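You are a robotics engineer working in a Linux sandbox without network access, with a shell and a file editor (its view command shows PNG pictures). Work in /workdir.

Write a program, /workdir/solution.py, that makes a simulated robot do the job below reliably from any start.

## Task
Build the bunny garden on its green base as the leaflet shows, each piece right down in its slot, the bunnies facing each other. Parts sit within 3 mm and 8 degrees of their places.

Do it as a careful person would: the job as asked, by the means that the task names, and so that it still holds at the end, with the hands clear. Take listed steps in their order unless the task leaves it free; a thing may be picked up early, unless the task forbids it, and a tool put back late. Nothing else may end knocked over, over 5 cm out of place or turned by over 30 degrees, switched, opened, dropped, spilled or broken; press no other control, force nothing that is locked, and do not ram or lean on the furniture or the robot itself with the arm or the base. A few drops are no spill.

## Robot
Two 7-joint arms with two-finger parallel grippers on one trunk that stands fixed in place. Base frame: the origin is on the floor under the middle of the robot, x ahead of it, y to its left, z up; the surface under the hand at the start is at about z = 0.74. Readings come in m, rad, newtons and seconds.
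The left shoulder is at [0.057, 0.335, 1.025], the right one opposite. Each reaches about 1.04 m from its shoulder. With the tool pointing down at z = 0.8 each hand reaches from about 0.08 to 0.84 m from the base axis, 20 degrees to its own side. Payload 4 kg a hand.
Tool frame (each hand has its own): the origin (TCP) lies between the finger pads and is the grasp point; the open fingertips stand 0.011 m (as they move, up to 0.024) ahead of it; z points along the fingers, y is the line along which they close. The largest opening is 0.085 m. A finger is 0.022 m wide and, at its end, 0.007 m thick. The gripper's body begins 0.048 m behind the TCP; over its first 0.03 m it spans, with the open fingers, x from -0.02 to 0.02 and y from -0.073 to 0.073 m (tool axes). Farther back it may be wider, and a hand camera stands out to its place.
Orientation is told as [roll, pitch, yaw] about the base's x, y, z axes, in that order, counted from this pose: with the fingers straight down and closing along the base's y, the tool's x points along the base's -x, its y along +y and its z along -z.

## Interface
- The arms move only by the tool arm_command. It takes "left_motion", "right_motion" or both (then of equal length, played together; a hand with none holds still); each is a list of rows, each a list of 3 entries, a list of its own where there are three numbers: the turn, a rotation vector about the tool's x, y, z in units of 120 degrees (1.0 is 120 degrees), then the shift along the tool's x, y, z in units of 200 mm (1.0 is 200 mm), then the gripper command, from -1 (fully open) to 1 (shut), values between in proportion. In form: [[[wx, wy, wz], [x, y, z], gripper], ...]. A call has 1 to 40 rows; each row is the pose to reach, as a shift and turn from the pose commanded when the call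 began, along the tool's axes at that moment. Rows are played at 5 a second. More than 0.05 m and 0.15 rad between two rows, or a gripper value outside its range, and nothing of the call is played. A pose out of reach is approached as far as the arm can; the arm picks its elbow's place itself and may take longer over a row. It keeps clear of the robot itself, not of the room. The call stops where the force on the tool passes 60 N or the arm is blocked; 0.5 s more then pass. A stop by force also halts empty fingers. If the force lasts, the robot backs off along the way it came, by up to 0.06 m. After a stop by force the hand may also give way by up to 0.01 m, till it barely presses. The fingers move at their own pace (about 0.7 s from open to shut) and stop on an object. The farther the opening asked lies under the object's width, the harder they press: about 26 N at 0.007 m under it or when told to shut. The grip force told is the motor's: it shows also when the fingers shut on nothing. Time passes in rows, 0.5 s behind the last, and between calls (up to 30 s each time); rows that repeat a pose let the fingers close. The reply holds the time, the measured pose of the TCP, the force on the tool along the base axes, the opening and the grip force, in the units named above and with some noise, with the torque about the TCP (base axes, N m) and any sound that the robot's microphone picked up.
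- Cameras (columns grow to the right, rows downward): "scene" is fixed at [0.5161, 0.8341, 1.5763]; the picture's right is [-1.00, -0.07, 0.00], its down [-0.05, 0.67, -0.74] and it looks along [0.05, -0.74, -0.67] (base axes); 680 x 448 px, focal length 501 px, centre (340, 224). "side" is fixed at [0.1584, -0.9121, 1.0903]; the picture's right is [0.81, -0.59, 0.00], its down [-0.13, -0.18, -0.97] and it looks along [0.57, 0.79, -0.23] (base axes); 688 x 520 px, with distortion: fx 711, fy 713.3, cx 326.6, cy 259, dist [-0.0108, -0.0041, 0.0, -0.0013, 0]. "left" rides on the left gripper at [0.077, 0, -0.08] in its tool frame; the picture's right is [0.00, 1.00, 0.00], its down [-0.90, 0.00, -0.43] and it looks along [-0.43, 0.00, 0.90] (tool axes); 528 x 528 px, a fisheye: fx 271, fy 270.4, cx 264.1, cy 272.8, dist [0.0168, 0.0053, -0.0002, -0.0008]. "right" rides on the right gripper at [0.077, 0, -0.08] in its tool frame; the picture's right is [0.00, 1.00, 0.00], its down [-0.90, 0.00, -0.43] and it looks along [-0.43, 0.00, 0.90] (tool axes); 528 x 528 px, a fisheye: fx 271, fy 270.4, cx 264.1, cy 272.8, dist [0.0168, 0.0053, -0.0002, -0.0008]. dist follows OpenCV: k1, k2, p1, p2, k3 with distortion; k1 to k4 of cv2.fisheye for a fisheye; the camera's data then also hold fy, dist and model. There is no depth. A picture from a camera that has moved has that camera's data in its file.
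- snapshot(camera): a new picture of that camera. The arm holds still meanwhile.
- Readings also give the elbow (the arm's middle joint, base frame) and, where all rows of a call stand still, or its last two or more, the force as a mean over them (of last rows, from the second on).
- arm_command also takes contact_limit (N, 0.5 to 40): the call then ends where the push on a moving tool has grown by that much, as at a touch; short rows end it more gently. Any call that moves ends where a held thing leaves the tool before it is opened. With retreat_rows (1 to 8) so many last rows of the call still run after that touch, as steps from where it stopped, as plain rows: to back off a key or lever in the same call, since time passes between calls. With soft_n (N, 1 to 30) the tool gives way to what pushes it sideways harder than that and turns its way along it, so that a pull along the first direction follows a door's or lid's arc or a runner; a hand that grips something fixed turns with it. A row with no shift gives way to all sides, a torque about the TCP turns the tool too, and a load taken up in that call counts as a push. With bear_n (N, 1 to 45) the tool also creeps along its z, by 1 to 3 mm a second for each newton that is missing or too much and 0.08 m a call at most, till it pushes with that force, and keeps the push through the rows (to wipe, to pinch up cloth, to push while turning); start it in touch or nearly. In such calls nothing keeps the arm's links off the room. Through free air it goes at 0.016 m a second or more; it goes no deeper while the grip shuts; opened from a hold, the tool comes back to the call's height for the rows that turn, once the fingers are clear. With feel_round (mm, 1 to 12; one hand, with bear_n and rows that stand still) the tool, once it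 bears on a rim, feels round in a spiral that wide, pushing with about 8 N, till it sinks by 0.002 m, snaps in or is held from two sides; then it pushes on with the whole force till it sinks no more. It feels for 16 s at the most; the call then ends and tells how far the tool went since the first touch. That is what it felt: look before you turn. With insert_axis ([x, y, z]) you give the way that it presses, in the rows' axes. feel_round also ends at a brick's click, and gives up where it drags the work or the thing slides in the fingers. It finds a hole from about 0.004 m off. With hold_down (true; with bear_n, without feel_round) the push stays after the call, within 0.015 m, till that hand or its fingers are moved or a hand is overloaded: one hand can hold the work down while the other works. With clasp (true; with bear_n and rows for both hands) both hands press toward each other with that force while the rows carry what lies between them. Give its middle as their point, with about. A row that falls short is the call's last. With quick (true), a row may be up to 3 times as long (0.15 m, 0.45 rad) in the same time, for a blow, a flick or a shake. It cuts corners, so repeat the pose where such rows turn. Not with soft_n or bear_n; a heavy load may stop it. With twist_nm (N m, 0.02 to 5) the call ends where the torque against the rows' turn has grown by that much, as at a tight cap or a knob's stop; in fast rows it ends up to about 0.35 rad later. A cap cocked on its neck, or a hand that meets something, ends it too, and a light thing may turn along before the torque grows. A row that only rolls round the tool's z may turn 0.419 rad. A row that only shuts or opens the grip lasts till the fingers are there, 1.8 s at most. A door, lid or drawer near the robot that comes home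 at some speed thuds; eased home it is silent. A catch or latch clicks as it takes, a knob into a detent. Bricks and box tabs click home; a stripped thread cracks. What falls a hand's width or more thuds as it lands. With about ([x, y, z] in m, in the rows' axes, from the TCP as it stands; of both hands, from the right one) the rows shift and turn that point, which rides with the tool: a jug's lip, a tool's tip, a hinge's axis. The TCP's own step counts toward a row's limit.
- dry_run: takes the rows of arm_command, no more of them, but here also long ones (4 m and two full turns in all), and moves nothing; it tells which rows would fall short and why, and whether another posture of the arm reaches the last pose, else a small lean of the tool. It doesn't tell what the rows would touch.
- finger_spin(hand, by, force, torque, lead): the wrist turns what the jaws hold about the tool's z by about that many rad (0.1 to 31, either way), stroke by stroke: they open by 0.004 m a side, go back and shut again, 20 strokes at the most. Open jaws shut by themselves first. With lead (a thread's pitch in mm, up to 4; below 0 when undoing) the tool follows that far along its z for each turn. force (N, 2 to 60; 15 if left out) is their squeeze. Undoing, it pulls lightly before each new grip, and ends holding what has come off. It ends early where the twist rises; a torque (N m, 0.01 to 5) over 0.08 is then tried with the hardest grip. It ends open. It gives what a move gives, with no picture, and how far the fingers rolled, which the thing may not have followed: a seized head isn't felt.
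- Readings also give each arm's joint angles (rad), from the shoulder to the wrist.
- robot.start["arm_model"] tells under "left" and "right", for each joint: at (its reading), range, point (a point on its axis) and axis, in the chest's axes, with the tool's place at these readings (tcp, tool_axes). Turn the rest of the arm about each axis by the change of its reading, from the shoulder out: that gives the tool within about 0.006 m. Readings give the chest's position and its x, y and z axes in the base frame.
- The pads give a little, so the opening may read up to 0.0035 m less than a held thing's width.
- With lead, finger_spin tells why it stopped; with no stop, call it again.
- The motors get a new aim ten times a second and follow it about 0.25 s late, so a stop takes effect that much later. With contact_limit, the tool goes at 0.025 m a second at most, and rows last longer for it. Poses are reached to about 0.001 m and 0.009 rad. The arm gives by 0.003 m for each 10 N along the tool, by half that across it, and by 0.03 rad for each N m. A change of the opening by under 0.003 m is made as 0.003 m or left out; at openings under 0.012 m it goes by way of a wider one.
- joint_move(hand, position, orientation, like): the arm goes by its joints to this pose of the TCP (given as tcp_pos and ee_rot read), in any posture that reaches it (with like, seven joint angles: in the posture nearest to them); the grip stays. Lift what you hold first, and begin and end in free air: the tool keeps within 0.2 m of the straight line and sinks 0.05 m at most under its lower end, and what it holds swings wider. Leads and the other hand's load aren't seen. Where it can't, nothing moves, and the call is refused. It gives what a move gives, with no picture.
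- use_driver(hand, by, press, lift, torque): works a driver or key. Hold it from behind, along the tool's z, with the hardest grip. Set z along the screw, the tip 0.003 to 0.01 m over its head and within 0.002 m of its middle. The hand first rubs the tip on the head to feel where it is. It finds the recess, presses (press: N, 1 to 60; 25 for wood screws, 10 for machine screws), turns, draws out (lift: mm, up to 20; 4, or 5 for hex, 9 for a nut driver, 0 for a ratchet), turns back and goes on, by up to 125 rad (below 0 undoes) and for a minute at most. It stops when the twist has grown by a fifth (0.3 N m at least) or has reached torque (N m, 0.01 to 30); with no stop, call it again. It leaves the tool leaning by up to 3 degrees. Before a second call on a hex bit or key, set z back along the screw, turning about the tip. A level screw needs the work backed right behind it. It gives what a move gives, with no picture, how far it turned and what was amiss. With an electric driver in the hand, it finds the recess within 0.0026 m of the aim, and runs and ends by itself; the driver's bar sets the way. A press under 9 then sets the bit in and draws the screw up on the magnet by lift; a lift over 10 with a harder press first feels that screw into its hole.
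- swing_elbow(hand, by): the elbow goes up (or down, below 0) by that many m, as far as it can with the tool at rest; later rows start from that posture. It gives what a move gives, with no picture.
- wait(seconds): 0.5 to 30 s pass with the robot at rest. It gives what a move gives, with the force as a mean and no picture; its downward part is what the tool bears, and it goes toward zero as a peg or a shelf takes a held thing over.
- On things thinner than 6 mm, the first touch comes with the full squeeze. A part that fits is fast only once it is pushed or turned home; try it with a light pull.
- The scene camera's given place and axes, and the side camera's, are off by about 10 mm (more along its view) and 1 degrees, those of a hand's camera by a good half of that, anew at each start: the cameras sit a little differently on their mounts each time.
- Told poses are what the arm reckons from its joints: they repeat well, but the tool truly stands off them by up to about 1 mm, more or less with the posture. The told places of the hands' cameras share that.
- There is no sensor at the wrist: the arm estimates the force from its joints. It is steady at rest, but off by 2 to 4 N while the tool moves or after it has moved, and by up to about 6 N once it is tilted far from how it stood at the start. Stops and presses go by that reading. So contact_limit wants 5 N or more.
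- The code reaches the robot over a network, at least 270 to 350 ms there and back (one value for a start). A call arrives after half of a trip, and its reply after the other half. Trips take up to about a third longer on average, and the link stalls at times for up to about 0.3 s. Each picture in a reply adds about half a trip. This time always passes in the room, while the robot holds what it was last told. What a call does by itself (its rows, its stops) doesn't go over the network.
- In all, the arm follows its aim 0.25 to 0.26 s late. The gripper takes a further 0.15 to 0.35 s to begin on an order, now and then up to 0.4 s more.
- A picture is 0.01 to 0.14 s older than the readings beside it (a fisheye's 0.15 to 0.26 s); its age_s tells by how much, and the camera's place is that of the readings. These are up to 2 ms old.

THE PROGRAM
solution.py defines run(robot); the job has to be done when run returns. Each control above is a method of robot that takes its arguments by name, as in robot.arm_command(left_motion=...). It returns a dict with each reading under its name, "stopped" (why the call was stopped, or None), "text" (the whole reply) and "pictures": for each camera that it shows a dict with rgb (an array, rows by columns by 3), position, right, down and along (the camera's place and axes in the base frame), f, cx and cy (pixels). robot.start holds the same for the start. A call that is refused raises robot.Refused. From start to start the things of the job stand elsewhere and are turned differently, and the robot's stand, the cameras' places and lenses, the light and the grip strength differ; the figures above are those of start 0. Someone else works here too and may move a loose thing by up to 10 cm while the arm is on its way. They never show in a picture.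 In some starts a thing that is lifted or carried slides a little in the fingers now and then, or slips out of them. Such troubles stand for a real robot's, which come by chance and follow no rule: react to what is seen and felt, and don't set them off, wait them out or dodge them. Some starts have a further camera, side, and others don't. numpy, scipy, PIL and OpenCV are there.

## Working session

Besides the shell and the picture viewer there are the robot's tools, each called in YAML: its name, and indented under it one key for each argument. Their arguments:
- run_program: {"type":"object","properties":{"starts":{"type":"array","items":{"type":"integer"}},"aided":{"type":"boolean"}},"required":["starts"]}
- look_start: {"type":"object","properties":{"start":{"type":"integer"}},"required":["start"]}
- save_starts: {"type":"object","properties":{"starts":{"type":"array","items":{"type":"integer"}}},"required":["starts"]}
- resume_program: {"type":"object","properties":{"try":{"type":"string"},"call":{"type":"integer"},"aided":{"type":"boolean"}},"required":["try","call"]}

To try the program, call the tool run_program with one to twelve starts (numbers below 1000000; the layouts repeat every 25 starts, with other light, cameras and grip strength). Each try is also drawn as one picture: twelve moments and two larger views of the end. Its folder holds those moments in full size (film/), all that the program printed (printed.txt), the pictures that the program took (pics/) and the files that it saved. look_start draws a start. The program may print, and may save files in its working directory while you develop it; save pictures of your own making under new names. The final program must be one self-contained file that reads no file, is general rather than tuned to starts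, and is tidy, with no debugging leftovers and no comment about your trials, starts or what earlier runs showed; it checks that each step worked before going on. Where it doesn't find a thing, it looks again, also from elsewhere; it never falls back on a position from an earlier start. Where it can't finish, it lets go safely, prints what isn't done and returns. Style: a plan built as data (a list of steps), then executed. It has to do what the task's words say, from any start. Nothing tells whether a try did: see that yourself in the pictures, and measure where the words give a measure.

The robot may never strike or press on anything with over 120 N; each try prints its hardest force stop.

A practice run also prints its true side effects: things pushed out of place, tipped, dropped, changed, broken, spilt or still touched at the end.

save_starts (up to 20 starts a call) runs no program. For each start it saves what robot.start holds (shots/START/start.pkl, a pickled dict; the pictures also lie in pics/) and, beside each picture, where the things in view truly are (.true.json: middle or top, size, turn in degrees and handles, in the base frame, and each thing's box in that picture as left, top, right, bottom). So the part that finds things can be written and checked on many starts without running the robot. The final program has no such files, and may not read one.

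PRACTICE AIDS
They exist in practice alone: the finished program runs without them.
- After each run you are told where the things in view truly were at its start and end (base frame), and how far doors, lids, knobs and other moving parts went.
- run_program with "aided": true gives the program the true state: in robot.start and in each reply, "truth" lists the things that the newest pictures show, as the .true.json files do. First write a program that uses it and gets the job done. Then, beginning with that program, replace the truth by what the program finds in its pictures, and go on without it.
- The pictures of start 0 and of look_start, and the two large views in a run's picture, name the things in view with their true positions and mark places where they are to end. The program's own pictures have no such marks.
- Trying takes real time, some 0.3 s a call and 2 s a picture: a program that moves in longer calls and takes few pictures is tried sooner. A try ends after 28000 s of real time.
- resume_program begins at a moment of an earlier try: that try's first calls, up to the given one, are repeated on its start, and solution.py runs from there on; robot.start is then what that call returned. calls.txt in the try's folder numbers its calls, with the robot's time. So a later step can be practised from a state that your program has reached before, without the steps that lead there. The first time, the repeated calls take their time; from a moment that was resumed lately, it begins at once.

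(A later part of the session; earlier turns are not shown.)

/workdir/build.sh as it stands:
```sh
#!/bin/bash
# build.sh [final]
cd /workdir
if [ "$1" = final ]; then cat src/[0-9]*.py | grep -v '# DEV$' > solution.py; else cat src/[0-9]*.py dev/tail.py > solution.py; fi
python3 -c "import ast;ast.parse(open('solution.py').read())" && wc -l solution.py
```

```bash
cd /workdir && cat src/6_arms.py src/7_job.py
```

```text
# ---------------------------------------------------------------- the arms

OPEN, SHUT = 0.085, 0.0
TOUCH, GUARD = 6.0, 10.0


class Mishap(Exception):
    """Something did not go as planned."""


class Arm:
    """One arm with its gripper and camera; aim is the pose last commanded, load a thing in the tool frame."""

    def __init__(self, robot, side):
        self.robot, self.side, self.reading = robot, side, robot.start
        self.aim, self.opening = self.tool, OPEN
        self.tool_in_camera = inverse(told_camera(robot.start['pictures'][side])) @ self.tool
        self.mount, self.load, self.grasp = np.eye(4), None, None
        self.home = leaning_tool((0.42, 0.47 * SIDES[side], 1.03), 0, 0)

    @property
    def tool(self):
        rotation = Rotation.from_euler('xyz', self.reading[f'{self.side}_ee_rot']).as_matrix()
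        return pose(self.reading[f'{self.side}_tcp_pos'], rotation @ np.diag([-1.0, 1, -1]))

    @property
    def gap(self):
        return self.reading[f'{self.side}_finger_gap']

    def rows(self, poses):
        steps = [inverse(self.aim) @ tool for tool in poses]
        grip = float(np.clip(1 - 2 * self.opening / OPEN, -1, 1))
        return {f'{self.side}_motion': [[(spin_of(step[:3, :3]) / (120 * DEG)).tolist(), (step[:3, 3] / 0.2).tolist(), grip]
                                        for step in steps]}

    def play(self, poses, **options):
        """Moves through the poses, and tells whether the last was reached."""
        for first in range(0, len(poses), 40):
            part = poses[first:first + 40]
            self.reading = self.robot.arm_command(**self.rows(part), **options)
            distance, angle = apart(self.tool, part[-1])
            reached = not self.reading['stopped'] and distance < 5 * MM and angle < 3 * DEG
            self.aim = part[-1] if reached else self.tool
            if self.load and self.gap < self.grasp.width - 4.5 * MM:
                kind, self.load = self.load.kind, None
                raise Mishap(f'the {kind} slipped out of the fingers')
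            if not reached:
                return False
        return True

    def line(self, target, step=0.012, **options):
        """Moves straight, so that the measured pose comes to the target."""
        start, end = self.aim, target @ inverse(self.tool) @ self.aim
        return self.play(sampled(lambda share: within_reach(self.side, blend(start, end, share), 0.733), step, 0.07), **options)

    def rise(self):
        if lowest_point(self.aim, self.load) < TRAVEL_Z - 3 * MM:
            self.line(raised(self.side, self.tool, self.load), 0.022)

    def travel(self, target, opening=None):
        """Goes up, and across to the raised pose over the target."""
        self.rise()
        self.opening = self.opening if opening is None else opening
        end = raised(self.side, target, self.load)
        if not self.play(sampled(crossing(self.side, self.aim, end, self.load), 0.045, 0.14) + [end]):
            raise Mishap('an arm could not go its way')

    def lower(self, target):
        """Comes down among the things, feeling for any touch."""
        if not (self.line(target, 0.005, contact_limit=GUARD) or self.line(target, 0.005, contact_limit=TOUCH)):
            raise Mishap('a hand met something on its way down')

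    def grip(self, opening):
        self.opening = opening
        self.play([self.aim] * 2)

    def park(self):
        if apart(self.aim, self.home)[0] > 0.02:
            self.travel(self.home)

    def look(self):
        picture = self.robot.snapshot(camera=self.side)['pictures'][self.side]
        return Shot(picture, told_camera(picture) @ self.tool_in_camera, self.gap, self.mount)

    def can_follow(self, poses):
        """Whether the robot itself finds these poses within its reach."""
        picked = np.unique(np.linspace(0, len(poses) - 1, 40).round().astype(int))
        return self.robot.dry_run(**self.rows([poses[k] for k in picked]))


# ---------------------------------------------------------------- the job

@dataclass(eq=False)
class Step:
    """A piece to be set into its seat, a pose in the frame of the base."""
    name: str
    kind: str
    seat: np.ndarray


def seat(x, y, yaw=0, height=0):
    return flat_pose(x * MM, y * MM, BASE_HEIGHT - SLOT_DEPTH + height * MM, yaw * DEG)


def make_plan():
    """The steps of the leaflet in their order."""
    steps = [Step('door wall', 'door', seat(-58, 1)), Step('window wall', 'window', seat(-58, 47)),
             Step('roof', 'roof', seat(-58, 24, height=80)),
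             Step('green tree', 'green tree', seat(62, 25)), Step('pink tree', 'pink tree', seat(62, 25, 90)),
             Step('egg', 'egg', seat(6, 21)),
             Step('black bunny', 'black bunny', seat(-50, -30, 180)), Step('beige bunny', 'beige bunny', seat(68, -55))]
    fences = {'back left': (-55, 75), 'back right': (55, 75), 'left': (-116, 11, 90), 'right': (116, 11, 90)}
    steps += [Step(f'{where} fence', 'fence', seat(*place)) for where, place in fences.items()]
    return steps + [Step(f'carrot {k + 1}', 'carrot', seat(x, -65)) for k, x in enumerate((-90, -57, -24, 9))]


# TCP, heading, lean and roll of the left hand's views; the right hand's are their mirror image.
SURVEY = [((0.62, 0.44, 0.96), 0, 15, 0), ((0.54, 0.27, 0.96), 0, 22, 0), ((0.64, 0.17, 0.96), -15, 15, 60),
          ((0.62, 0.06, 0.92), -30, 12, 90), ((0.57, -0.02, 0.92), -30, 15, 0), ((0.60, 0.02, 0.92), -30, 12, -90),
          ((0.62, 0.27, 0.97), 0, 15, -70)]
SURVEY_SHIFTS = [(0, 0, 0), (0.03, 0.08, -0.01), (-0.07, -0.05, 0.03)]
# Offsets (mm, in the piece's frame) that are tried in turn when a piece lands on the rim of its slot.
NUDGES = [(0, 0), (0.8, 0), (-0.8, 0), (0, 0.8), (0, -0.8), (1.6, 0), (-1.6, 0)]
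MOST_MOVES = 7


def error_from(seat_pose, piece):
    """How far a piece is off a seat, and by what angle, taking its symmetry into account."""
    relative = inverse(seat_pose) @ piece.pose
    yaw = yaw_of(relative)
    like = yaw if piece.kind in ROUND else 0 if piece.kind in BUNNIES else np.pi * round(yaw / np.pi)
    return apart(flat_pose(0, 0, 0, like), relative)


class Builder:
    """Carries out the steps with both arms."""

    def __init__(self, robot, plan):
        self.plan, self.arms = plan, {side: Arm(robot, side) for side in SIDES}
        self.scene = Scene([(step.kind, step.seat) for step in plan])
        self.arm, self.surveys, self.calibrated, self.focus = self.arms['right'], 0, set(), None

    def use(self, side):
        """Takes the other arm out of the way."""
        for arm in self.arms.values():
            if arm.side != side:
                arm.park()
        self.arm = self.arms[side]
        return self.arm

    # ------------------------------------------------------------ looking

    def survey(self):
        """Looks over the whole table with both hands, each time from other places."""
        shots, shift = [], SURVEY_SHIFTS[self.surveys % len(SURVEY_SHIFTS)]
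        self.surveys += 1
        for side, sign in SIDES.items():
            arm, own = self.use(side), []
            for position, heading, lean, roll in SURVEY:
                view = leaning_tool(np.add(position, shift) * (1, sign, 1), sign * heading * DEG, lean * DEG, sign * roll * DEG)
                arm.travel(view, None if arm.load else OPEN)
                own.append(arm.look())
            mount = None if side in self.calibrated else calibrate(own)
            if mount is not None:
                arm.mount = mount
                self.calibrated.add(side)
                log('mount', side, np.round(mount[:3, 3] / MM, 1), np.round(spin_of(mount[:3, :3]) * 1000, 1))  # DEV
            shots += own if side in self.calibrated else []
        if shots:
            self.scene.update(shots)
        log_scene(self)  # DEV

    def look_around(self, point):
        """Looks at a point from three sides."""
        side = self.arm.side if self.arm.load or point[1] * SIDES[self.arm.side] > -0.08 else 'left' if point[1] > 0 else 'right'
        arm, shots = self.use(side), []
        way = unit((point - shoulder_of(side)) * (1, 1, 0))
        position = np.r_[(point - 0.03 * way)[:2], TRAVEL_Z + 0.03]
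        position[0] = np.clip(position[0], 0.5, 0.72)
        for roll in np.array([-80, 0, 80]) * DEG * (1 if wrist_angles(side, arm.aim)[1] < 0 else -1):
            arm.travel(leaning_tool(position, np.arctan2(way[1], way[0]), 10 * DEG, roll), None if arm.load else OPEN)
            shots.append(arm.look())
        self.scene.update(shots)
        log_scene(self)  # DEV

    def take_stock(self):
        """Looks again where something went wrong, and farther afield while anything is lacking."""
        if self.focus is not None:
            self.look_around(self.focus)
        self.focus = None
        for _ in SURVEY_SHIFTS:
            if len(self.calibrated) < 2 or any(self.scene.lacking(kind) for kind in COUNTS if kind not in FIXTURES[1:]):
                self.survey()

    def checked_look(self):
        """A picture that shows everything where it is thought to be."""
        shot = self.arm.look()
        doubted = [thing for thing in self.scene.doubted(shot) if thing not in self.trusted]
        if doubted:
            self.focus, self.trusted = doubted[0].middle, self.trusted + doubted
            raise Mishap(f'the {doubted[0].kind} is not where it was')
        return shot

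    # ------------------------------------------------------------ planning

    def seated(self, step):
        """The piece that sits in a step's seat as it should."""
        base = self.scene.one('base')
        for piece in self.scene.all(step.kind) if base else ():
            distance, angle = error_from(base.pose @ step.seat, piece)
            if distance < 2.7 * MM and angle < 6 * DEG:
                return piece
        return None

    def candidates(self, step):
        """The pieces that may go into a seat: the one that is in the way there, else all that are free."""
        place = self.scene.one('base').pose @ step.seat
        free = [piece for piece in self.scene.all(step.kind) if all(self.seated(other) is not piece for other in self.plan)]
        return [piece for piece in free if np.linalg.norm(piece.middle - Thing(step.kind, place).middle) < 0.03] or free

    def destinations(self, step, piece):
        """Lists of goals for a piece, from its seat to ever longer detours."""
        kind, others = step.kind, [thing for thing in self.scene.things if thing is not piece]
        goals = leanings(self.scene.one('base').pose @ step.seat, 4 if kind in FLAT and kind != 'pink tree' else 0)
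        yield goals
        upright = by_way_of(kind, resting_places(kind, others, self.scene.area), goals, others)
        yield upright
        if tilt_of(piece.pose) > 30 * DEG:
            yield by_way_of(kind, resting_places(kind, others, self.scene.area, piece.pose[:3, :3]), goals + upright, others)

    def choose_transfer(self, step):
        best, limit, pieces = None, HOPELESS, self.candidates(step)
        for lists in zip(*[self.destinations(step, piece) for piece in pieces]):
            for piece, goals in zip(pieces, lists):
                transfer = plan_transfer(piece, goals, self.scene.things, limit)
                if transfer:
                    best, limit = (transfer, goals), transfer.cost - 0.2
            if limit < EASY:
                break
        if best is None:
            raise Mishap(f'no way was found to take the {step.kind}')
        return best

    def choose_drop(self, step, goals):
        arm = self.arm
        held = Thing(step.kind, arm.tool @ arm.load.pose)
        for options in chain([goals], self.destinations(step, held)):
            drop = plan_drop(arm.side, arm.grasp, step.kind, options, self.scene.things)
            if drop:
                return drop
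        raise Mishap(f'no way was found to set the {step.kind} down')

    # ------------------------------------------------------------ moving pieces

    def pick(self, transfer):
        arm, piece, pick, width = self.use(transfer.side), transfer.piece, transfer.pick, transfer.grasp.width
        log('PICK', piece.kind, describe(transfer))  # DEV
        self.focus = piece.middle
        outside = within_reach(arm.side, shifted(pick.tool, STAND_OFF * pick.away))
        arm.travel(outside, pick.opening)
        shots = [self.checked_look()]
        arm.lower(outside)
        shots.append(arm.look())
        standing = tilt_of(piece.pose) < 4 * DEG
        fit = refine(piece, shots, self.scene.things, belief((2.5, 2.5, 0.7), (2, 2, 5)) if standing else belief(2, 4))
        shift = Thing(piece.kind, fit.pose).middle - piece.middle
        turn = spin_of(fit.pose[:3, :3] @ piece.pose[:3, :3].T) * (Z if standing else 1)
        log('   seen', round(fit.support, 2), int(fit.length), np.round(shift / MM, 1), np.round(turn / DEG, 1), versus(piece.kind, fit.pose))  # DEV
        if fit.support < GONE or np.linalg.norm(shift) > 5 * MM or np.linalg.norm(turn) > 10 * DEG:
            raise Mishap(f'the {piece.kind} is not where it was')
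        tool = shifted(turned(pick.tool, turn, piece.middle), shift)
        arm.line(shifted(tool, 0.7 * STAND_OFF * pick.away))
        arm.line(tool, 0.004, contact_limit=TOUCH)
        missed = apart(arm.tool, tool)[0] > 3 * MM
        if not missed:
            arm.grip(SHUT)
            missed = not -4 * MM < arm.gap - width < 2.5 * MM
        if missed:
            arm.grip(pick.opening)
            arm.line(outside, 0.008)
            raise Mishap(f'the fingers did not get hold of the {piece.kind}')
        self.scene.things.remove(piece)
        arm.grasp, arm.load, self.scene.held = transfer.grasp, Thing(piece.kind, inverse(transfer.grasp.tool)), piece.kind
        arm.line(shifted(arm.tool, 0.02 * (pick.place[:3, 2] if piece.kind in FLAT and standing else Z)), 0.006)
        arm.rise()

    def fit_load(self, shot, spread):
        """Where the held piece is in the hand; it can only slide along the pads and turn between them."""
        arm = self.arm
        held = Thing(arm.load.kind, shot.tool @ arm.load.pose)
        stiff = 2.5 if held.kind in ROUND else 0.7
        prior = belief((spread, 0.5, spread), (stiff, 2 * spread, stiff), shot.tool[:3, :3], shot.tool[:3, 3] - held.middle)
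        return refine(held, [shot], self.scene.things, prior, spans=(2 + 2 * spread, 3, 2))

    def check_load(self, shot):
        """Tells whether the piece still is where it was in the hand, and else notes its new place."""
        arm = self.arm
        fit, held = self.fit_load(shot, 1), shot.tool @ arm.load.pose
        log('   load', round(fit.support, 2), int(fit.length), in_hand(arm, shot, fit))  # DEV
        if fit.support > SURE:
            return True
        tcp, (x, y, z) = shot.tool[:3, 3], shot.tool[:3, :3].T
        shifts = np.array([a * x + b * z for a, b in product(np.arange(-12, 12.1, 1.5) * MM, repeat=2)])
        starts = [turned(held, y * angle * DEG, tcp) for angle in range(-40, 41, 5)]
        before, best = arm.load.pose, fit
        for _, start in search(arm.load.kind, starts, shifts, [shot], self.scene.things)[:4]:
            arm.load.pose = inverse(shot.tool) @ start
            best = max(best, self.fit_load(shot, 3), key=lambda fit: fit.support)
        slid = best.support > max(fit.support + 0.12, FOUND)
        log('   slid?', slid, round(best.support, 2), in_hand(arm, shot, best))  # DEV
        arm.load.pose = inverse(shot.tool) @ best.pose if slid else before
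        arm.grasp = Grasp(inverse(arm.load.pose), arm.grasp.width, 0)
        return not slid

    def line_up(self, shot, holder, place):
        """The tool pose, by one picture, at which the held piece comes to its place on a board."""
        arm = self.arm
        load = self.fit_load(shot, 1)
        held = load.pose if load.support > GONE else shot.tool @ arm.load.pose
        if holder:
            fit = refine(holder, [shot], self.scene.things + [Thing(arm.load.kind, held)], belief((2, 2, 0.5), (0.2, 0.2, 1)), spans=(6, 3, 2))
            log('   holder', round(fit.support, 2), int(fit.length), np.round((fit.pose - holder.pose)[:3, 3] / MM, 1), versus(holder.kind, fit.pose))  # DEV
            if fit.support < GONE:
                raise Mishap(f'the {holder.kind} is not where it was')
            place = fit.pose @ inverse(holder.pose) @ place
        log('   held', round(load.support, 2), int(load.length), in_hand(arm, shot, load), versus(arm.load.kind, held))  # DEV
        return place @ inverse(held) @ shot.tool

    def insert(self, drop, holder):
        """Lines the piece up over its slot and lowers it; tells whether it went in."""
        arm, kind = self.arm, self.arm.load.kind
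        up = drop.place[:3, 2] if holder else Z
        tool = drop.place @ arm.grasp.tool
        rise = drop.tool[2, 3] - tool[2, 3]
        hover = max(HOVER[kind] if holder else 8 * MM, rise + 8 * MM) * up
        arm.lower(shifted(tool, hover))
        for nudge in NUDGES if holder else NUDGES[:1]:
            for _ in range(3):
                shot = arm.look()
                if not self.check_load(shot):
                    return False
                tool = shifted(self.line_up(shot, holder, drop.place), drop.place[:3, :2] @ nudge * MM)
                off = apart(shifted(tool, hover), shot.tool)
                log('   off', np.round((shifted(tool, hover) - shot.tool)[:3, 3] / MM, 1), round(off[1] / DEG, 1))  # DEV
                arm.line(shifted(tool, hover))
                if off[0] < 2 * MM and off[1] < 2.5 * DEG:
                    break
            arm.line(shifted(tool, (rise - 0.6 * MM * (rise == 0)) * up), 0.003, contact_limit=TOUCH)
            short = arm.tool[2, 3] - tool[2, 3] - rise
            log('   short %.1f rise %.1f' % (short / MM, rise / MM))  # DEV
            if short < (1.5 * MM if rise > 2 * MM else 2.5 * MM) or not holder:
                return True
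            arm.line(shifted(tool, hover), 0.005)
        raise Mishap(f'the {kind} does not go into its slot')

    def put(self, step, goals):
        arm, scene = self.arm, self.scene
        for _ in range(4):
            drop = self.choose_drop(step, goals)
            log('DROP', step.name, describe(drop))  # DEV
            arm.travel(drop.tool)
            self.focus, piece = drop.place[:3, 3], Thing(step.kind, drop.place)
            slotted = scene.slot_under(piece) is not None
            holder = min(scene.all('base', 'rack'), key=lambda board: apart(board.pose, drop.place)[0]) if slotted else None
            if self.check_load(self.checked_look()) and self.insert(drop, holder):
                break
        else:
            raise Mishap(f'the {step.kind} keeps sliding in the fingers')
        arm.load = scene.held = None
        arm.grip(drop.opening)
        arm.line(shifted(arm.tool, STAND_OFF * drop.away), 0.007)
        arm.rise()
        piece.pose = scene.slot_under(piece) if slotted else piece.pose
        scene.things.append(piece)
        fit = fit_in_slot(piece, [self.checked_look()], scene.things)
        distance, angle = apart(fit.pose, piece.pose)
        log('   placed', round(fit.support, 2), int(fit.length), np.round((fit.pose - piece.pose)[:3, 3] / MM, 1), round(angle / DEG, 1), versus(piece.kind, piece.pose))  # DEV
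        if fit.support < FOUND or distance > 2.2 * MM or angle > 4.5 * DEG:
            raise Mishap(f'the {step.kind} may not stand as it should')
        self.focus = None

    def advance(self, step):
        """Brings a step's piece one move nearer to its seat."""
        goals = []
        try:
            if not self.arm.load:
                transfer, goals = self.choose_transfer(step)
                self.pick(transfer)
            self.put(step, goals)
            self.trusted = []
        except Mishap as mishap:
            print(f'{step.name}: {mishap}')
            log('MISHAP', step.name, mishap)  # DEV
            if self.scene.held and not self.arm.load:
                self.focus, self.scene.held = self.arm.tool[:3, 3], None
            self.take_stock()

    def build(self):
        """Works through the steps, goes back to any that came undone, and gives those that are left."""
        self.trusted = []
        self.take_stock()
        moves = dict.fromkeys(self.plan, 0)
        checked = False
        while True:
            step = next((step for step in self.plan if not self.seated(step) and moves[step] < MOST_MOVES), None)
            if step:
                moves[step] += 1
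                self.advance(step)
                checked = False
            elif checked:
                return [step for step in self.plan if not self.seated(step)]
            else:
                self.focus, checked = self.scene.one('base').middle, True
                self.take_stock()

    def finish(self):
        for arm in self.arms.values():
            arm.park()


def run(robot):
    start_log(robot)  # DEV
    builder = Builder(robot, make_plan())
    left = builder.build()
    builder.finish()
    print('Not done: ' + ', '.join(step.name for step in left) if left else 'The bunny garden is built.')
```

```bash
cd /workdir && cat dev/tail.py dev/env.py dev/t7.py dev/t3.py
```

```text
# ================= development only
import pickle, time, os
LOG, NOW, TRUTH, METAS, CALLS = [None], [0.0], [[]], [], [0]
NAMES = {'garden base':'base','picket fence':'fence','hutch door wall':'door','hutch window wall':'window','hutch roof':'roof','green tree half':'green tree','pink tree half':'pink tree','wooden carrot':'carrot','black garden bunny':'black bunny','beige garden bunny':'beige bunny'}
np.set_printoptions(precision=3, suppress=True, linewidth=200)
def log(*a):
    if LOG[0]: LOG[0].write('%4d %5.0f ' % (CALLS[0], NOW[0]) + ' '.join(map(str, a)).replace('np.float64', '').replace('np.float32', '') + '\n'); LOG[0].flush()
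def start_log(robot):
    LOG[0] = open('log.txt', 'w'); meta = open('meta.pkl', 'wb')
    command, snapshot = robot.arm_command, robot.snapshot
    def arm_command(**k):
        r = command(**k); NOW[0] = r['t']; CALLS[0] += 1
        extra = [l for l in r['text'].split('\n') if l and not l.startswith(('t:', 'left_', 'right_', 'chest', 'truth'))]
        side = 'left' if 'left_motion' in k else 'right'
        if extra and (not r['stopped'] or 'force on the tool changed' not in r['stopped']): log('   ~', side, str(extra)[:260])
        elif extra: log('   ~ touch', r[side + '_contact_force'])
        return r
    def snap(**k):
        r = snapshot(**k); TRUTH[0] = r.get('truth') or []; CALLS[0] += 1
        return r
    robot.arm_command, robot.snapshot = arm_command, snap
    look, play = Arm.look, Arm.play
    def looked(self):
        s = look(self); b = BUILDER[0]
        pickle.dump(dict(call=CALLS[0], side=self.side, lens={k: v for k, v in s.lens.items() if k != 'rgb'}, tool=s.tool, gap=self.gap, mount=self.mount,
                         load=self.load and (self.load.kind, self.load.pose), truth=TRUTH[0], things=[(t.kind, t.pose) for t in b.scene.things], q=self.reading[self.side + '_joint angles']), meta); meta.flush()
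        return s
    def played(self, poses, **k):
        ok = play(self, poses, **k)
        if not ok and 'contact_limit' not in k: log('   ~ short', self.side, np.round((self.tool - poses[-1])[:3, 3] / MM, 1), round(apart(self.tool, poses[-1])[1] / DEG, 1), self.reading[self.side + '_joint angles'], np.round(wrist_angles(self.side, poses[-1]), 2), round(reach_of(self.side, poses[-1]), 3))
        return ok
    Arm.look, Arm.play = looked, played
    init = Builder.__init__
    def inited(self, *a): BUILDER[0] = self; init(self, *a)
    Builder.__init__ = inited
BUILDER = [None]
def true_things(truth):
    out = []
    for t in (truth.get('things', []) if isinstance(truth, dict) else truth):
        if t.get('name') in NAMES: out.append((NAMES[t['name']], np.array(t['centre']), t['yaw'], t.get('tilt', 0)))
    return out
def versus(kind, place):
    m = Thing(kind, place).middle; c = [t for t in true_things(TRUTH[0]) if t[0] == kind]
    if not c: return ''
    t = min(c, key=lambda t: np.linalg.norm(t[1] - m)); per = 360 if kind in BUNNIES + ('base',) else 180
    return '| vs truth %s y%.0f t%.0f/%d' % (np.round((m - t[1]) / MM, 1), 0 if kind in ROUND else (yaw_of(place) / DEG - t[2] + per / 2) % per - per / 2, tilt_of(place) / DEG, t[3])
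def in_hand(arm, shot, fit):
    p = inverse(shot.tool) @ fit.pose
    return '%s %s' % (np.round((p - arm.load.pose)[:3, 3] / MM, 1), np.round(spin_of(p[:3, :3] @ arm.load.pose[:3, :3].T) / DEG, 1))
def describe(x):
    if isinstance(x, Transfer):
        g = x.grasp.tool; tip = g[:3, 3] + fingertip(x.grasp.width) * g[:3, 2]
        return '%s cost %.1f w%.0f tip %s lean %.0f | pick %s q %s r %.3f | drop %.1f q %s r %.3f' % (x.side, x.cost, x.grasp.width / MM, np.round(tip / MM), np.arccos(-g[2, 2]) / DEG, describe(x.pick), np.round(wrist_angles(x.side, x.pick.tool), 1), reach_of(x.side, x.pick.tool), x.drop.cost, np.round(wrist_angles(x.side, x.drop.tool), 1), reach_of(x.side, x.drop.tool))
    return '%.1f at %s tilt %.0f open %.0f %s' % (x.cost, np.round(x.place[:3, 3], 3), tilt_of(x.place) / DEG, x.opening / MM, 'up' if x.away is Z else 'back')
def log_scene(b):
    log('scene lacks', {k: b.scene.lacking(k) for k in COUNTS if b.scene.lacking(k)}, 'seated', ''.join('X' if b.seated(s) else '.' for s in b.plan))
import glob,pickle,json,sys,time,os
os.environ.setdefault('OMP_NUM_THREADS','1'); os.environ.setdefault('OPENBLAS_NUM_THREADS','1')
for f in sorted(glob.glob('/workdir/src/[0-9]*.py')): exec(compile(open(f).read(),f,'exec'))
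exec(open('/workdir/dev/tail.py').read())
np.set_printoptions(precision=3,suppress=True,linewidth=170)
def oldshot(p,mount=np.eye(4)):
    h=p['cam']; r=p['read']
    T=pose(r[h+'_tcp_pos'],Rotation.from_euler('xyz',r[h+'_ee_rot']).as_matrix()@np.diag([-1.,1,-1]))
    s=Shot(p,T,r[h+'_finger_gap'],mount); s.side=h; return s
NAMES={'garden base':'base','picket fence':'fence','hutch door wall':'door','hutch window wall':'window','hutch roof':'roof','green tree half':'green tree','pink tree half':'pink tree','wooden carrot':'carrot','black garden bunny':'black bunny','beige garden bunny':'beige bunny'}
def truth(s):
    th={}
    for f in sorted(glob.glob(f'/workdir/shots/{s%25}/pics/*.true.json')):
        for t in json.load(open(f))['things']: th[(t['name'],tuple(t['centre']))]=t
    out=[]
    for t in th.values():
        k=NAMES[t['name']]; R=spin(Z*t['yaw']*DEG)@spin((Y if k in('carrot','roof') else X)*t['tilt']*DEG)
        o=Thing(k,pose(np.array(t['centre'])-R@SHAPES[k].middle,R)); o.tilt=t['tilt']; out.append(o)
    return out
def overlay(shot,things,others=None,centre=None,half=None,size=400):
    rgb=np.asarray(shot.lens['rgb']); rgb=(255*(rgb/255.)**.8).astype(np.uint8)
    c=np.array([264,264.]) if centre is None else shot.project(np.array(centre))
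    hp=264 if half is None else half/np.linalg.norm(np.array(centre)-shot.camera[:3,3])*271
    k=size/2/hp; M=np.array([[k,0,size/2-k*c[0]],[0,k,size/2-k*c[1]]]); im=cv2.warpAffine(rgb,M,(size,size),flags=cv2.INTER_CUBIC)
    for t in things:
        for o in outlines_of(t,[shot],things if others is None else others):
            d,cl=o.offsets(2)
            for p,q,dd in zip(o.pixels,cl,d):
                u=M@np.r_[p,1]; cv2.circle(im,(int(u[0]*16),int(u[1]*16)),16,(0,255,255) if q>.4 and abs(dd)<1.2 else (255,0,0),-1,cv2.LINE_AA,4)
    return im
def sheet(ims,n,f='/workdir/view/a.png'):
    ims=list(ims)
    while len(ims)%n: ims.append(ims[0]*0)
    cv2.imwrite(f,np.vstack([np.hstack(ims[i:i+n]) for i in range(0,len(ims),n)])[...,::-1])
exec(open('/workdir/dev/t3.py').read().split("if __name__")[0])
LOG[0]=sys.stdout
class R: start=pickle.load(open('/workdir/shots/0/start.pkl','rb'))
for s in map(int,sys.argv[1:]):
    shots,_=load(f'runs/008_start{s}'); b=Builder(R,make_plan()); t0=time.time(); b.scene.update(shots); log_scene(b); print(time.time()-t0)
    for sh in shots[2:5]: b.scene.doubted(sh)
    for st in b.plan:
        t0=time.time(); tr,goals=b.choose_transfer(st); print(st.name,describe(tr),'%.1fs'%(time.time()-t0)); tr.piece.pose=b.scene.one('base').pose@st.seat
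exec(open('/workdir/dev/env.py').read())
def load(d):
    shots=[oldshot(p) for p in pickle.load(open(d+'/shots.pkl','rb')).values()]
    cams,th=pickle.load(open(d+'/scene.pkl','rb'))
    for s,c in zip(shots,cams): s.camera=c
    return shots,[Thing(k,p) for k,p in th]
if __name__=='__main__':
  ims=[]
  for s in (2,3,5):
    shots,th=load(f'runs/008_start{s}')
    for k in BUNNIES:
        t=[t for t in th if t.kind==k][0]
        for sh in nearest_shots(shots,t.middle,3): ims.append(overlay(sh,[t],th,t.middle,.042,260))
  sheet(ims,6)
```

```bash
cd /workdir && ./build.sh && ls runs | tail
```

```text
1787 solution.py
002_start1
004_start1
005_start1
006_start1
007_start1
008_start2
008_start3
008_start5
```

run_program:
  starts: [3,4]
  aided: true

```text
start 3: the program ran to its end; ended at 1701 s after 882 calls; force stops 0; side effects: gd roof on the floor; picture: runs/009_start3/film.png
truly, at the start (base frame, m): garden base middle [0.677, 0.001, 0.75], turned -85.0 degrees; picket fence middle [0.575, 0.339, 0.771], turned -87.0 degrees; picket fence middle [0.619, 0.341, 0.771], turned -87.0 degrees; picket fence middle [0.663, 0.343, 0.771], turned -87.0 degrees; picket fence middle [0.707, 0.345, 0.771], turned -87.0 degrees; hutch door wall middle [0.582, 0.205, 0.782], turned -87.0 degrees; hutch window wall middle [0.626, 0.207, 0.782], turned -87.0 degrees; hutch roof middle [0.776, -0.334, 0.771], turned 153.0 degrees; green tree half middle [0.67, 0.209, 0.799], turned -87.0 degrees; pink tree half middle [0.714, 0.211, 0.799], turned -87.0 degrees; wooden carrot middle [0.536, -0.423, 0.749], turned 46.0 degrees; wooden carrot middle [0.562, -0.166, 0.769], turned -33.0 degrees; wooden carrot middle [0.568, -0.254, 0.769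], turned 52.0 degrees; wooden carrot middle [0.682, -0.151, 0.769], turned -81.0 degrees; black garden bunny middle [0.634, -0.23, 0.775], turned -168.0 degrees; beige garden bunny middle [0.702, -0.239, 0.775], turned -117.0 degrees
truly, at the end (base frame, m): garden base middle [0.677, 0.001, 0.75], turned -85.0 degrees; picket fence middle [0.575, 0.339, 0.771], turned -87.0 degrees; picket fence middle [0.619, 0.341, 0.771], turned -87.0 degrees; picket fence middle [0.663, 0.343, 0.771], turned -87.0 degrees; picket fence middle [0.707, 0.345, 0.771], turned -87.0 degrees; hutch door wall middle [0.673, 0.059, 0.79], turned -84.0 degrees; hutch window wall middle [0.719, 0.063, 0.79], turned -84.0 degrees; hutch roof middle [0.088, -0.628, 0.027], turned 126.0 degrees; green tree half middle [0.669, 0.209, 0.799], turned -87.0 degrees; pink tree half middle [0.713, 0.211, 0.799], turned -87.0 degrees; wooden carrot middle [0.614, -0.014, 0.78], turned -162.0 degrees; wooden carrot middle [0.604, 0.085, 0.78], turned 3.0 degrees; wooden carrot middle [0.611, 0.019, 0.78], turned 149.0 degrees; wooden carrot middle [0.607, 0.052, 0.78], turned -25.0 degrees; black garden bunny middle [0.634, -0.23, 0.775], turned -168.0 degrees; beige garden bunny middle [0.702, -0.239, 0.775], turned -117.0 degrees
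ack bunny down
black bunny: no way was found to set the black bunny down
black bunny: no way was found to set the black bunny down
black bunny: no way was found to set the black bunny down
black bunny: no way was found to set the black bunny down
black bunny: no way was found to set the black bunny down
beige bunny: no way was found to set the beige bunny down
beige bunny: no way was found to set the beige bunny down
beige bunny: no way was found to set the beige bunny down
beige bunny: no way was found to set the beige bunny down
beige bunny: no way was found to set the beige bunny down
beige bunny: no way was found to set the beige bunny down
beige bunny: no way was found to set the beige bunny down
back left fence: no way was found to set the fence down
back left fence: no way was found to set the fence down
back left fence: no way was found to set the fence down
back left fence: no way was found to set the fence down
back left fence: no way was found to set the fence down
back left fence: no way was found to set the fence down
back left fence: no way was found to set the fence down
back right fence: no way was found to set the fence down
back right fence: no way was found to set the fence down
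back right fence: no way was found to set the fence down
back right fence: no way was found to set the fence down
back right fence: no way was found to set the fence down
back right fence: no way was found to set the fence down
back right fence: no way was found to set the fence down
left fence: no way was found to set the fence down
left fence: no way was found to set the fence down
left fence: no way was found to set the fence down
left fence: no way was found to set the fence down
left fence: no way was found to set the fence down
left fence: no way was found to set the fence down
left fence: no way was found to set the fence down
right fence: no way was found to set the fence down
right fence: no way was found to set the fence down
right fence: no way was found to set the fence down
right fence: no way was found to set the fence down
right fence: no way was found to set the fence down
right fence: no way was found to set the fence down
right fence: no way was found to set the fence down
carrot 1: a hand met something on its way down
carrot 2: the carrot may not stand as it should
carrot 4: the fingers did not get hold of the carrot
Not done: roof, green tree, pink tree, egg, black bunny, beige bunny, back left fence, back right fence, left fence, right fence

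start 4: the program ran to its end; ended at 1296 s after 713 calls; force stops 0; side effects: none; picture: runs/009_start4/film.png
truly, at the start (base frame, m): garden base middle [0.678, -0.023, 0.75], turned -86.0 degrees; picket fence middle [0.552, 0.303, 0.771], turned -84.0 degrees; picket fence middle [0.595, 0.308, 0.771], turned -84.0 degrees; picket fence middle [0.639, 0.313, 0.771], turned -84.0 degrees; picket fence middle [0.683, 0.317, 0.771], turned -84.0 degrees; hutch door wall middle [0.567, 0.17, 0.782], turned -84.0 degrees; hutch window wall middle [0.61, 0.174, 0.782], turned -84.0 degrees; hutch roof middle [0.744, -0.404, 0.771], turned 4.0 degrees; green tree half middle [0.654, 0.179, 0.799], turned -84.0 degrees; pink tree half middle [0.698, 0.184, 0.799], turned -84.0 degrees; wooden carrot middle [0.54, -0.276, 0.769], turned 171.0 degrees; wooden carrot middle [0.55, -0.19, 0.769], turned 88.0 degrees; wooden carrot middle [0.601, -0.35, 0.772], turned -91.0 degrees; wooden carrot middle [0.6, -0.4, 0.772], turned -91.0 degrees; black garden bunny middle [0.631, -0.296, 0.775], turned -3.0 degrees; beige garden bunny middle [0.709, -0.259, 0.775], turned 81.0 degrees
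truly, at the end (base frame, m): garden base middle [0.678, -0.023, 0.75], turned -86.0 degrees; picket fence middle [0.75, 0.037, 0.779], turned 94.0 degrees; picket fence middle [0.757, -0.073, 0.779], turned -86.0 degrees; picket fence middle [0.682, 0.093, 0.779], turned 4.0 degrees; picket fence middle [0.699, -0.138, 0.779], turned 4.0 degrees; hutch door wall middle [0.676, 0.034, 0.79], turned -86.0 degrees; hutch window wall middle [0.722, 0.038, 0.79], turned -86.0 degrees; hutch roof middle [0.7, 0.036, 0.822], turned 95.0 degrees; green tree half middle [0.708, -0.083, 0.807], turned -86.0 degrees; pink tree half middle [0.708, -0.083, 0.807], turned 4.0 degrees; wooden carrot middle [0.615, -0.037, 0.78], turned -65.0 degrees; wooden carrot middle [0.608, 0.062, 0.78], turned 113.0 degrees; wooden carrot middle [0.612, -0.004, 0.78], turned -118.0 degrees; wooden carrot middle [0.61, 0.029, 0.78], turned 154.0 degrees; black garden bunny middle [0.631, -0.296, 0.775], turned -3.0 degrees; beige garden bunny middle [0.709, -0.259, 0.775], turned 81.0 degrees
roof: the roof does not go into its slot
roof: the roof does not go into its slot
roof: the roof does not go into its slot
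roof: the roof does not go into its slot
roof: the roof does not go into its slot
pink tree: the pink tree may not stand as it should
egg: no way was found to take the egg
egg: no way was found to take the egg
egg: no way was found to take the egg
egg: no way was found to take the egg
egg: no way was found to take the egg
egg: no way was found to take the egg
egg: no way was found to take the egg
black bunny: no way was found to take the black bunny
black bunny: no way was found to take the black bunny
black bunny: no way was found to take the black bunny
black bunny: no way was found to take the black bunny
black bunny: no way was found to take the black bunny
black bunny: no way was found to take the black bunny
black bunny: no way was found to take the black bunny
beige bunny: no way was found to take the beige bunny
beige bunny: no way was found to take the beige bunny
beige bunny: no way was found to take the beige bunny
beige bunny: no way was found to take the beige bunny
beige bunny: no way was found to take the beige bunny
beige bunny: no way was found to take the beige bunny
beige bunny: no way was found to take the beige bunny
Not done: egg, black bunny, beige bunny
```

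```bash
cd /workdir && cut -c1-260 runs/009_start4/log.txt | grep -v "no way" | head -150
```

```text
   1     6    ~ left ["left joints allow a turn about the tool's z of: [3.84, -3.491]"]
   2    12    ~ right ["right joints allow a turn about the tool's z of: [4.014, -3.665]"]
   4    14    ~ right ["right joints allow a turn about the tool's z of: [4.014, -4.189]"]
   6    18    ~ right ["right joints allow a turn about the tool's z of: [4.712, -2.618]"]
   8    21    ~ right ["right joints allow a turn about the tool's z of: [5.236, -1.92]"]
  10    25    ~ right ["right joints allow a turn about the tool's z of: [3.665, -3.84]"]
  12    29    ~ right ["right joints allow a turn about the tool's z of: [2.094, -5.236]"]
  14    32    ~ right ["right joints allow a turn about the tool's z of: [2.443, -5.061]"]
  15    32 mount right [-0.8  1.5  3. ] [7.3 0.3 0.9]
  16    39    ~ right ["right joints allow a turn about the tool's z of: [3.665, -2.793]"]
  17    42    ~ left ["left joints allow a turn about the tool's z of: [3.665, -4.014]"]
  19    44    ~ left ["left joints allow a turn about the tool's z of: [4.189, -4.014]"]
  21    48    ~ left ["left joints allow a turn about the tool's z of: [2.618, -4.712]"]
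  23    51    ~ left ["left joints allow a turn about the tool's z of: [2.094, -5.236]"]
  25    55    ~ left ["left joints allow a turn about the tool's z of: [3.84, -3.665]"]
  27    59    ~ left ["left joints allow a turn about the tool's z of: [5.236, -2.094]"]
  29    62    ~ left ["left joints allow a turn about the tool's z of: [5.061, -2.443]"]
  30    62 mount left [ 5.5  4.4 -3.3] [14.2  0.1  1.6]
  30    62 scene lacks {} seated ................
  30    62 PICK door left cost 0.2 w6 tip [ 0.  0. 44.] lean 0 | pick 0.2 at [0.567 0.169 0.741] tilt 0 open 18 back q [0.9 0.8] r 0.538 | drop 0.0 q [1.3 0.9] r 0.692
  31    92    ~ left ["left joints allow a turn about the tool's z of: [2.618, -4.887]"]
  32    92    doubt [('fence', (0.25), 38)]
  33    96    ~ left ["left joints allow a turn about the tool's z of: [2.618, -4.887]"]
  34    96    seen 0.69 357 [-0.3  0.1 -0.1] [ 0.  -0.  -0.4] | vs truth [-0.5 -0.6 -0.7] y0 t1/0
  35    98    ~ left ["left joints allow a turn about the tool's z of: [2.618, -4.887]"]
  36   100    ~ left ["left joints allow a turn about the tool's z of: [2.618, -5.061]"]
  37   102    ~ left ["left joints allow a turn about the tool's z of: [2.618, -5.061]"]
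  38   104    ~ left ["left joints allow a turn about the tool's z of: [2.618, -4.887]"]
  39   106    ~ left ["left joints allow a turn about the tool's z of: [2.618, -4.887]"]
  39   106 DROP door wall 0.0 at [0.676 0.034 0.75 ] tilt 0 open 15 back
  40   108    ~ left ["left joints allow a turn about the tool's z of: [2.094, -4.189]"]
  41   108    doubt []
  41   108    load 0.73 198 [-0.   0.3 -0.2] [0.3 0.1 0.1]
  42   114    ~ left ["left joints allow a turn about the tool's z of: [2.269, -4.189]"]
  43   114    load 0.63 198 [ 0.1  0.3 -0.3] [0.1 0.1 0. ]
  43   114    holder 0.73 2683 [-0.1 -0.  -0.1] | vs truth [ 0.5 -0.9  0.3] y-0 t0/0
  43   114    held 0.63 198 [ 0.1  0.3 -0.3] [0.1 0.1 0. ] | vs truth [ 0.2 -0.2 -0.3] y0 t0/0
  43   114    off [ 0.4  0.3 -1.5] 0.3
  44   116    ~ left ["left joints allow a turn about the tool's z of: [2.269, -4.189]"]
  45   118    ~ touch [1.2, 1.9, 0.8]
  45   118    short 7.6 rise 0.0
  46   120    ~ left ["left joints allow a turn about the tool's z of: [2.269, -4.189]"]
  47   120    load 0.64 199 [ 0.1  0.5 -0.2] [0.  0.1 0.2]
  47   120    holder 0.75 2672 [-0.4 -0.1 -0.3] | vs truth [ 0.2 -0.9  0.1] y-0 t0/0
  47   120    held 0.64 199 [ 0.1  0.5 -0.2] [0.  0.1 0.2] | vs truth [-0.8 -0.6 -0.3] y-0 t0/0
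  47   120    off [-0.6  0.3 -0.7] 0.6
  48   121    ~ left ["left joints allow a turn about the tool's z of: [2.269, -4.189]"]
  49   123    ~ left ["left joints allow a turn about the tool's z of: [2.269, -4.363]"]
  49   123    short -0.8 rise 0.0
  50   125    ~ left ["left joints allow a turn about the tool's z of: [2.269, -4.363]"]
  51   127    ~ left ["left joints allow a turn about the tool's z of: [2.269, -4.189]"]
  52   129    ~ left ["left joints allow a turn about the tool's z of: [2.094, -4.189]"]
  53   129    doubt [('pink tree', (0.12), 20)]
  53   129    placed 0.79 127 [0.1 0.  0.1] 0.6 | vs truth [-0.3 -0.9  0.4] y-0 t0/0
  54   136    ~ left ["left joints allow a turn about the tool's z of: [2.793, -3.491]"]
  54   136 PICK window right cost 1.6 w6 tip [-22.   0.  22.] lean 45 | pick 0.5 at [0.61  0.174 0.741] tilt 0 open 18 back q [0.8 1.4] r 0.631 | drop 0.0 q [1.1 1.4] r 0.689
  55   141    ~ right ["right joints allow a turn about the tool's z of: [1.745, -5.411]"]
  56   141    doubt []
  57   146    ~ right ["right joints allow a turn about the tool's z of: [1.92, -5.236]"]
  58   146    seen 0.82 430 [-1.4  1.3  0.2] [-0.   0.   1.3] | vs truth [-1.   1.3 -0.5] y2 t1/0
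  59   148    ~ right ["right joints allow a turn about the tool's z of: [1.92, -5.236]"]
  60   151    ~ right ["right joints allow a turn about the tool's z of: [1.92, -5.236]"]
  61   152    ~ right ["right joints allow a turn about the tool's z of: [1.92, -5.236]"]
  62   154    ~ right ["right joints allow a turn about the tool's z of: [1.92, -5.236]"]
  63   156    ~ right ["right joints allow a turn about the tool's z of: [1.571, -5.236]"]
  63   156 DROP window wall 0.0 at [0.721 0.037 0.75 ] tilt 0 open 15 back
  64   158    ~ right ["right joints allow a turn about the tool's z of: [1.571, -4.712]"]
  65   158    doubt []
  65   158    load 0.94 123 [-1.7  0.4 -0.1] [-0.1 -1.2 -0.1]
  66   165    ~ right ["right joints allow a turn about the tool's z of: [1.745, -4.712]"]
  67   165    load 0.6 123 [-1.4  0.5 -0.2] [-0.1 -1.  -0.1]
  67   165    holder 0.49 2299 [ 0.2 -0.3  0.3] | vs truth [ 0.7 -1.1  0.7] y-0 t0/0
  67   165    held 0.6 123 [-1.4  0.5 -0.2] [-0.1 -1.  -0.1] | vs truth [-0.5  0.9 -0. ] y-0 t1/0
  67   165    off [ 0.1 -1.  -0.5] 1.1
  68   166    ~ right ["right joints allow a turn about the tool's z of: [1.745, -4.712]"]
  69   168    ~ touch [0.5, -2.3, 1.4]
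  69   168    short 9.7 rise 0.0
  70   170    ~ right ["right joints allow a turn about the tool's z of: [1.745, -4.712]"]
  71   170    load 0.68 123 [-1.3  0.4 -0.3] [-0.1 -0.9 -0.1]
  71   170    holder 0.5 2287 [ 0.2 -0.3  0.4] | vs truth [ 0.8 -1.2  0.8] y0 t0/0
  71   170    held 0.68 123 [-1.3  0.4 -0.3] [-0.1 -0.9 -0.1] | vs truth [-0.4  1.2  0.4] y0 t1/1
  71   170    off [ 0.8  0.8 -0.2] 0.6
  72   171    ~ right ["right joints allow a turn about the tool's z of: [1.745, -4.712]"]
  73   173    ~ right ["right joints allow a turn about the tool's z of: [1.745, -4.712]"]
  73   173    short -0.2 rise 0.0
  74   175    ~ right ["right joints allow a turn about the tool's z of: [1.745, -4.712]"]
  75   177    ~ right ["right joints allow a turn about the tool's z of: [1.745, -4.712]"]
  76   179    ~ right ["right joints allow a turn about the tool's z of: [1.571, -4.712]"]
  77   179    doubt []
  77   179    placed 0.73 218 [-0.2 -0.1  0. ] 0.7 | vs truth [-0.4  0.3  0.3] y-0 t0/0
  77   179 PICK roof right cost 0.7 w12 tip [ 0. -4.  6.] lean 23 | pick 0.6 at [ 0.745 -0.403  0.782] tilt 6 open 24 back q [1.5 1.7] r 0.713 | drop 0.0 q [0.9 0.9] r 0.639
  78   183    ~ right ["right joints allow a turn about the tool's z of: [1.571, -4.538]"]
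  79   183    doubt [('beige bunny', (0.33), 153)]
  80   187    ~ right ["right joints allow a turn about the tool's z of: [1.745, -4.538]"]
  81   187    seen 0.84 917 [ 0.6 -0.1 -0.8] [-0.5  0.1 -0.7] | vs truth [0.5 1.2 1.4] y0 t6/6
  82   189    ~ right ["right joints allow a turn about the tool's z of: [1.745, -4.538]"]
  83   191    ~ right ["right joints allow a turn about the tool's z of: [1.745, -4.712]"]
  84   193    ~ right ["right joints allow a turn about the tool's z of: [1.745, -4.712]"]
  85   195    ~ right ["right joints allow a turn about the tool's z of: [1.745, -4.538]"]
  86   197    ~ right ["right joints allow a turn about the tool's z of: [1.745, -4.538]"]
  86   197 DROP roof 0.0 at [0.699 0.036 0.83 ] tilt 0 open 21 back
  87   202    ~ right ["right joints allow a turn about the tool's z of: [2.967, -3.84]"]
  88   202    doubt [('door', (0.0), 39), ('window', (0.0), 99)]
  88   202    load 0.8 441 [-0.4  0.3 -1.2] [ 0.  -0.   0.1]
  89   206    ~ right ["right joints allow a turn about the tool's z of: [2.967, -4.014]"]
  90   206    load 0.76 458 [-0.5  0.3 -1.7] [0.1 0.4 0.1]
  90   206    holder 0.83 1609 [ 0.  -0.1 -0.1] | vs truth [ 0.6 -0.9  0.3] y0 t0/0
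  90   206    held 0.76 458 [-0.5  0.3 -1.7] [0.1 0.4 0.1] | vs truth [-0.9 -0.4  1. ] y0 t0/1
  90   206    off [-0.1  1.2 -0.7] 0.7
  91   208    ~ right ["right joints allow a turn about the tool's z of: [2.967, -4.014]"]
  92   210    ~ touch [3.4, -1.2, 0.3]
  92   210    short 7.9 rise 0.0
  93   211    ~ right ["right joints allow a turn about the tool's z of: [2.967, -4.014]"]
  94   211    load 0.76 458 [-0.5  0.3 -1.7] [0.1 0.5 0.1]
  94   211    holder 0.82 1617 [ 0.2  0.1 -0.3] | vs truth [ 0.7 -0.8  0.1] y-0 t0/0
  94   211    held 0.76 458 [-0.5  0.3 -1.7] [0.1 0.5 0.1] | vs truth [-1.2 -0.6  1.5] y0 t0/0
  94   211    off [0.2 0.9 0.6] 0.5
  95   213    ~ right ["right joints allow a turn about the tool's z of: [2.967, -4.014]"]
  96   215    ~ touch [4.2, -0.7, 1.7]
  96   215    short 6.0 rise 0.0
  97   216    ~ right ["right joints allow a turn about the tool's z of: [2.967, -4.014]"]
  98   216    load 0.77 453 [-0.4  0.3 -1.7] [0.1 0.5 0.1]
  98   216    holder 0.83 1630 [ 0.1  0.  -0.2] | vs truth [ 0.7 -0.8  0.2] y0 t0/0
  98   216    held 0.77 453 [-0.4  0.3 -1.7] [0.1 0.5 0.1] | vs truth [-1.4 -0.6  1.3] y0 t1/0
  98   216    off [ 0.1 -0.6 -0.2] 0.4
  99   218    ~ right ["right joints allow a turn about the tool's z of: [2.967, -4.014]"]
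 100   220    ~ touch [1.4, -1.0, 0.3]
 100   220    short 8.0 rise 0.0
 101   221    ~ right ["right joints allow a turn about the tool's z of: [2.967, -4.014]"]
 102   221    load 0.77 453 [-0.5  0.3 -1.7] [0.1 0.5 0.1]
 102   221    holder 0.81 1631 [ 0.4  0.1 -0.1] | vs truth [ 1.  -0.8  0.3] y-0 t0/0
 102   221    held 0.77 453 [-0.5  0.3 -1.7] [0.1 0.5 0.1] | vs truth [-1.1 -0.7  0.8] y0 t0/0
 102   221    off [0.4 1.4 0.5] 0.4
 103   223    ~ right ["right joints allow a turn about the tool's z of: [2.967, -4.014]"]
 104   225    ~ touch [4.2, -0.6, 0.0]
 104   225    short 7.2 rise 0.0
 105   226    ~ right ["right joints allow a turn about the tool's z of: [2.967, -4.014]"]
 106   226    load 0.76 458 [-0.4  0.2 -1.7] [0.1 0.5 0.1]
 106   226    holder 0.82 1629 [ 0.2  0.3 -0.1] | vs truth [ 0.8 -0.6  0.3] y0 t0/0
 106   226    held 0.76 458 [-0.4  0.2 -1.7] [0.1 0.5 0.1] | vs truth [-1.3 -0.6  1.5] y0 t0/0
 106   226    off [1.  1.7 0.8] 0.4
 107   228    ~ right ["right joints allow a turn about the tool's z of: [2.967, -4.014]"]
 108   228    load 0.76 454 [-0.2  0.2 -1.9] [0.2 0.3 0.2]
 108   228    holder 0.83 1608 [ 0.   0.1 -0.1] | vs truth [ 0.6 -0.7  0.4] y0 t0/0
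 108   228    held 0.76 454 [-0.2  0.2 -1.9] [0.2 0.3 0.2] | vs truth [-1.2 -0.2  1.1] y-0 t0/1
 108   228    off [ 0.  -1.  -0.8] 0.4
 109   230    ~ right ["right joints allow a turn about the tool's z of: [2.967, -4.014]"]
 110   232    ~ touch [1.1, -2.1, 1.2]
 110   232    short 8.1 rise 0.0
 111   233    ~ right ["right joints allow a turn about the tool's z of: [2.967, -4.014]"]
```

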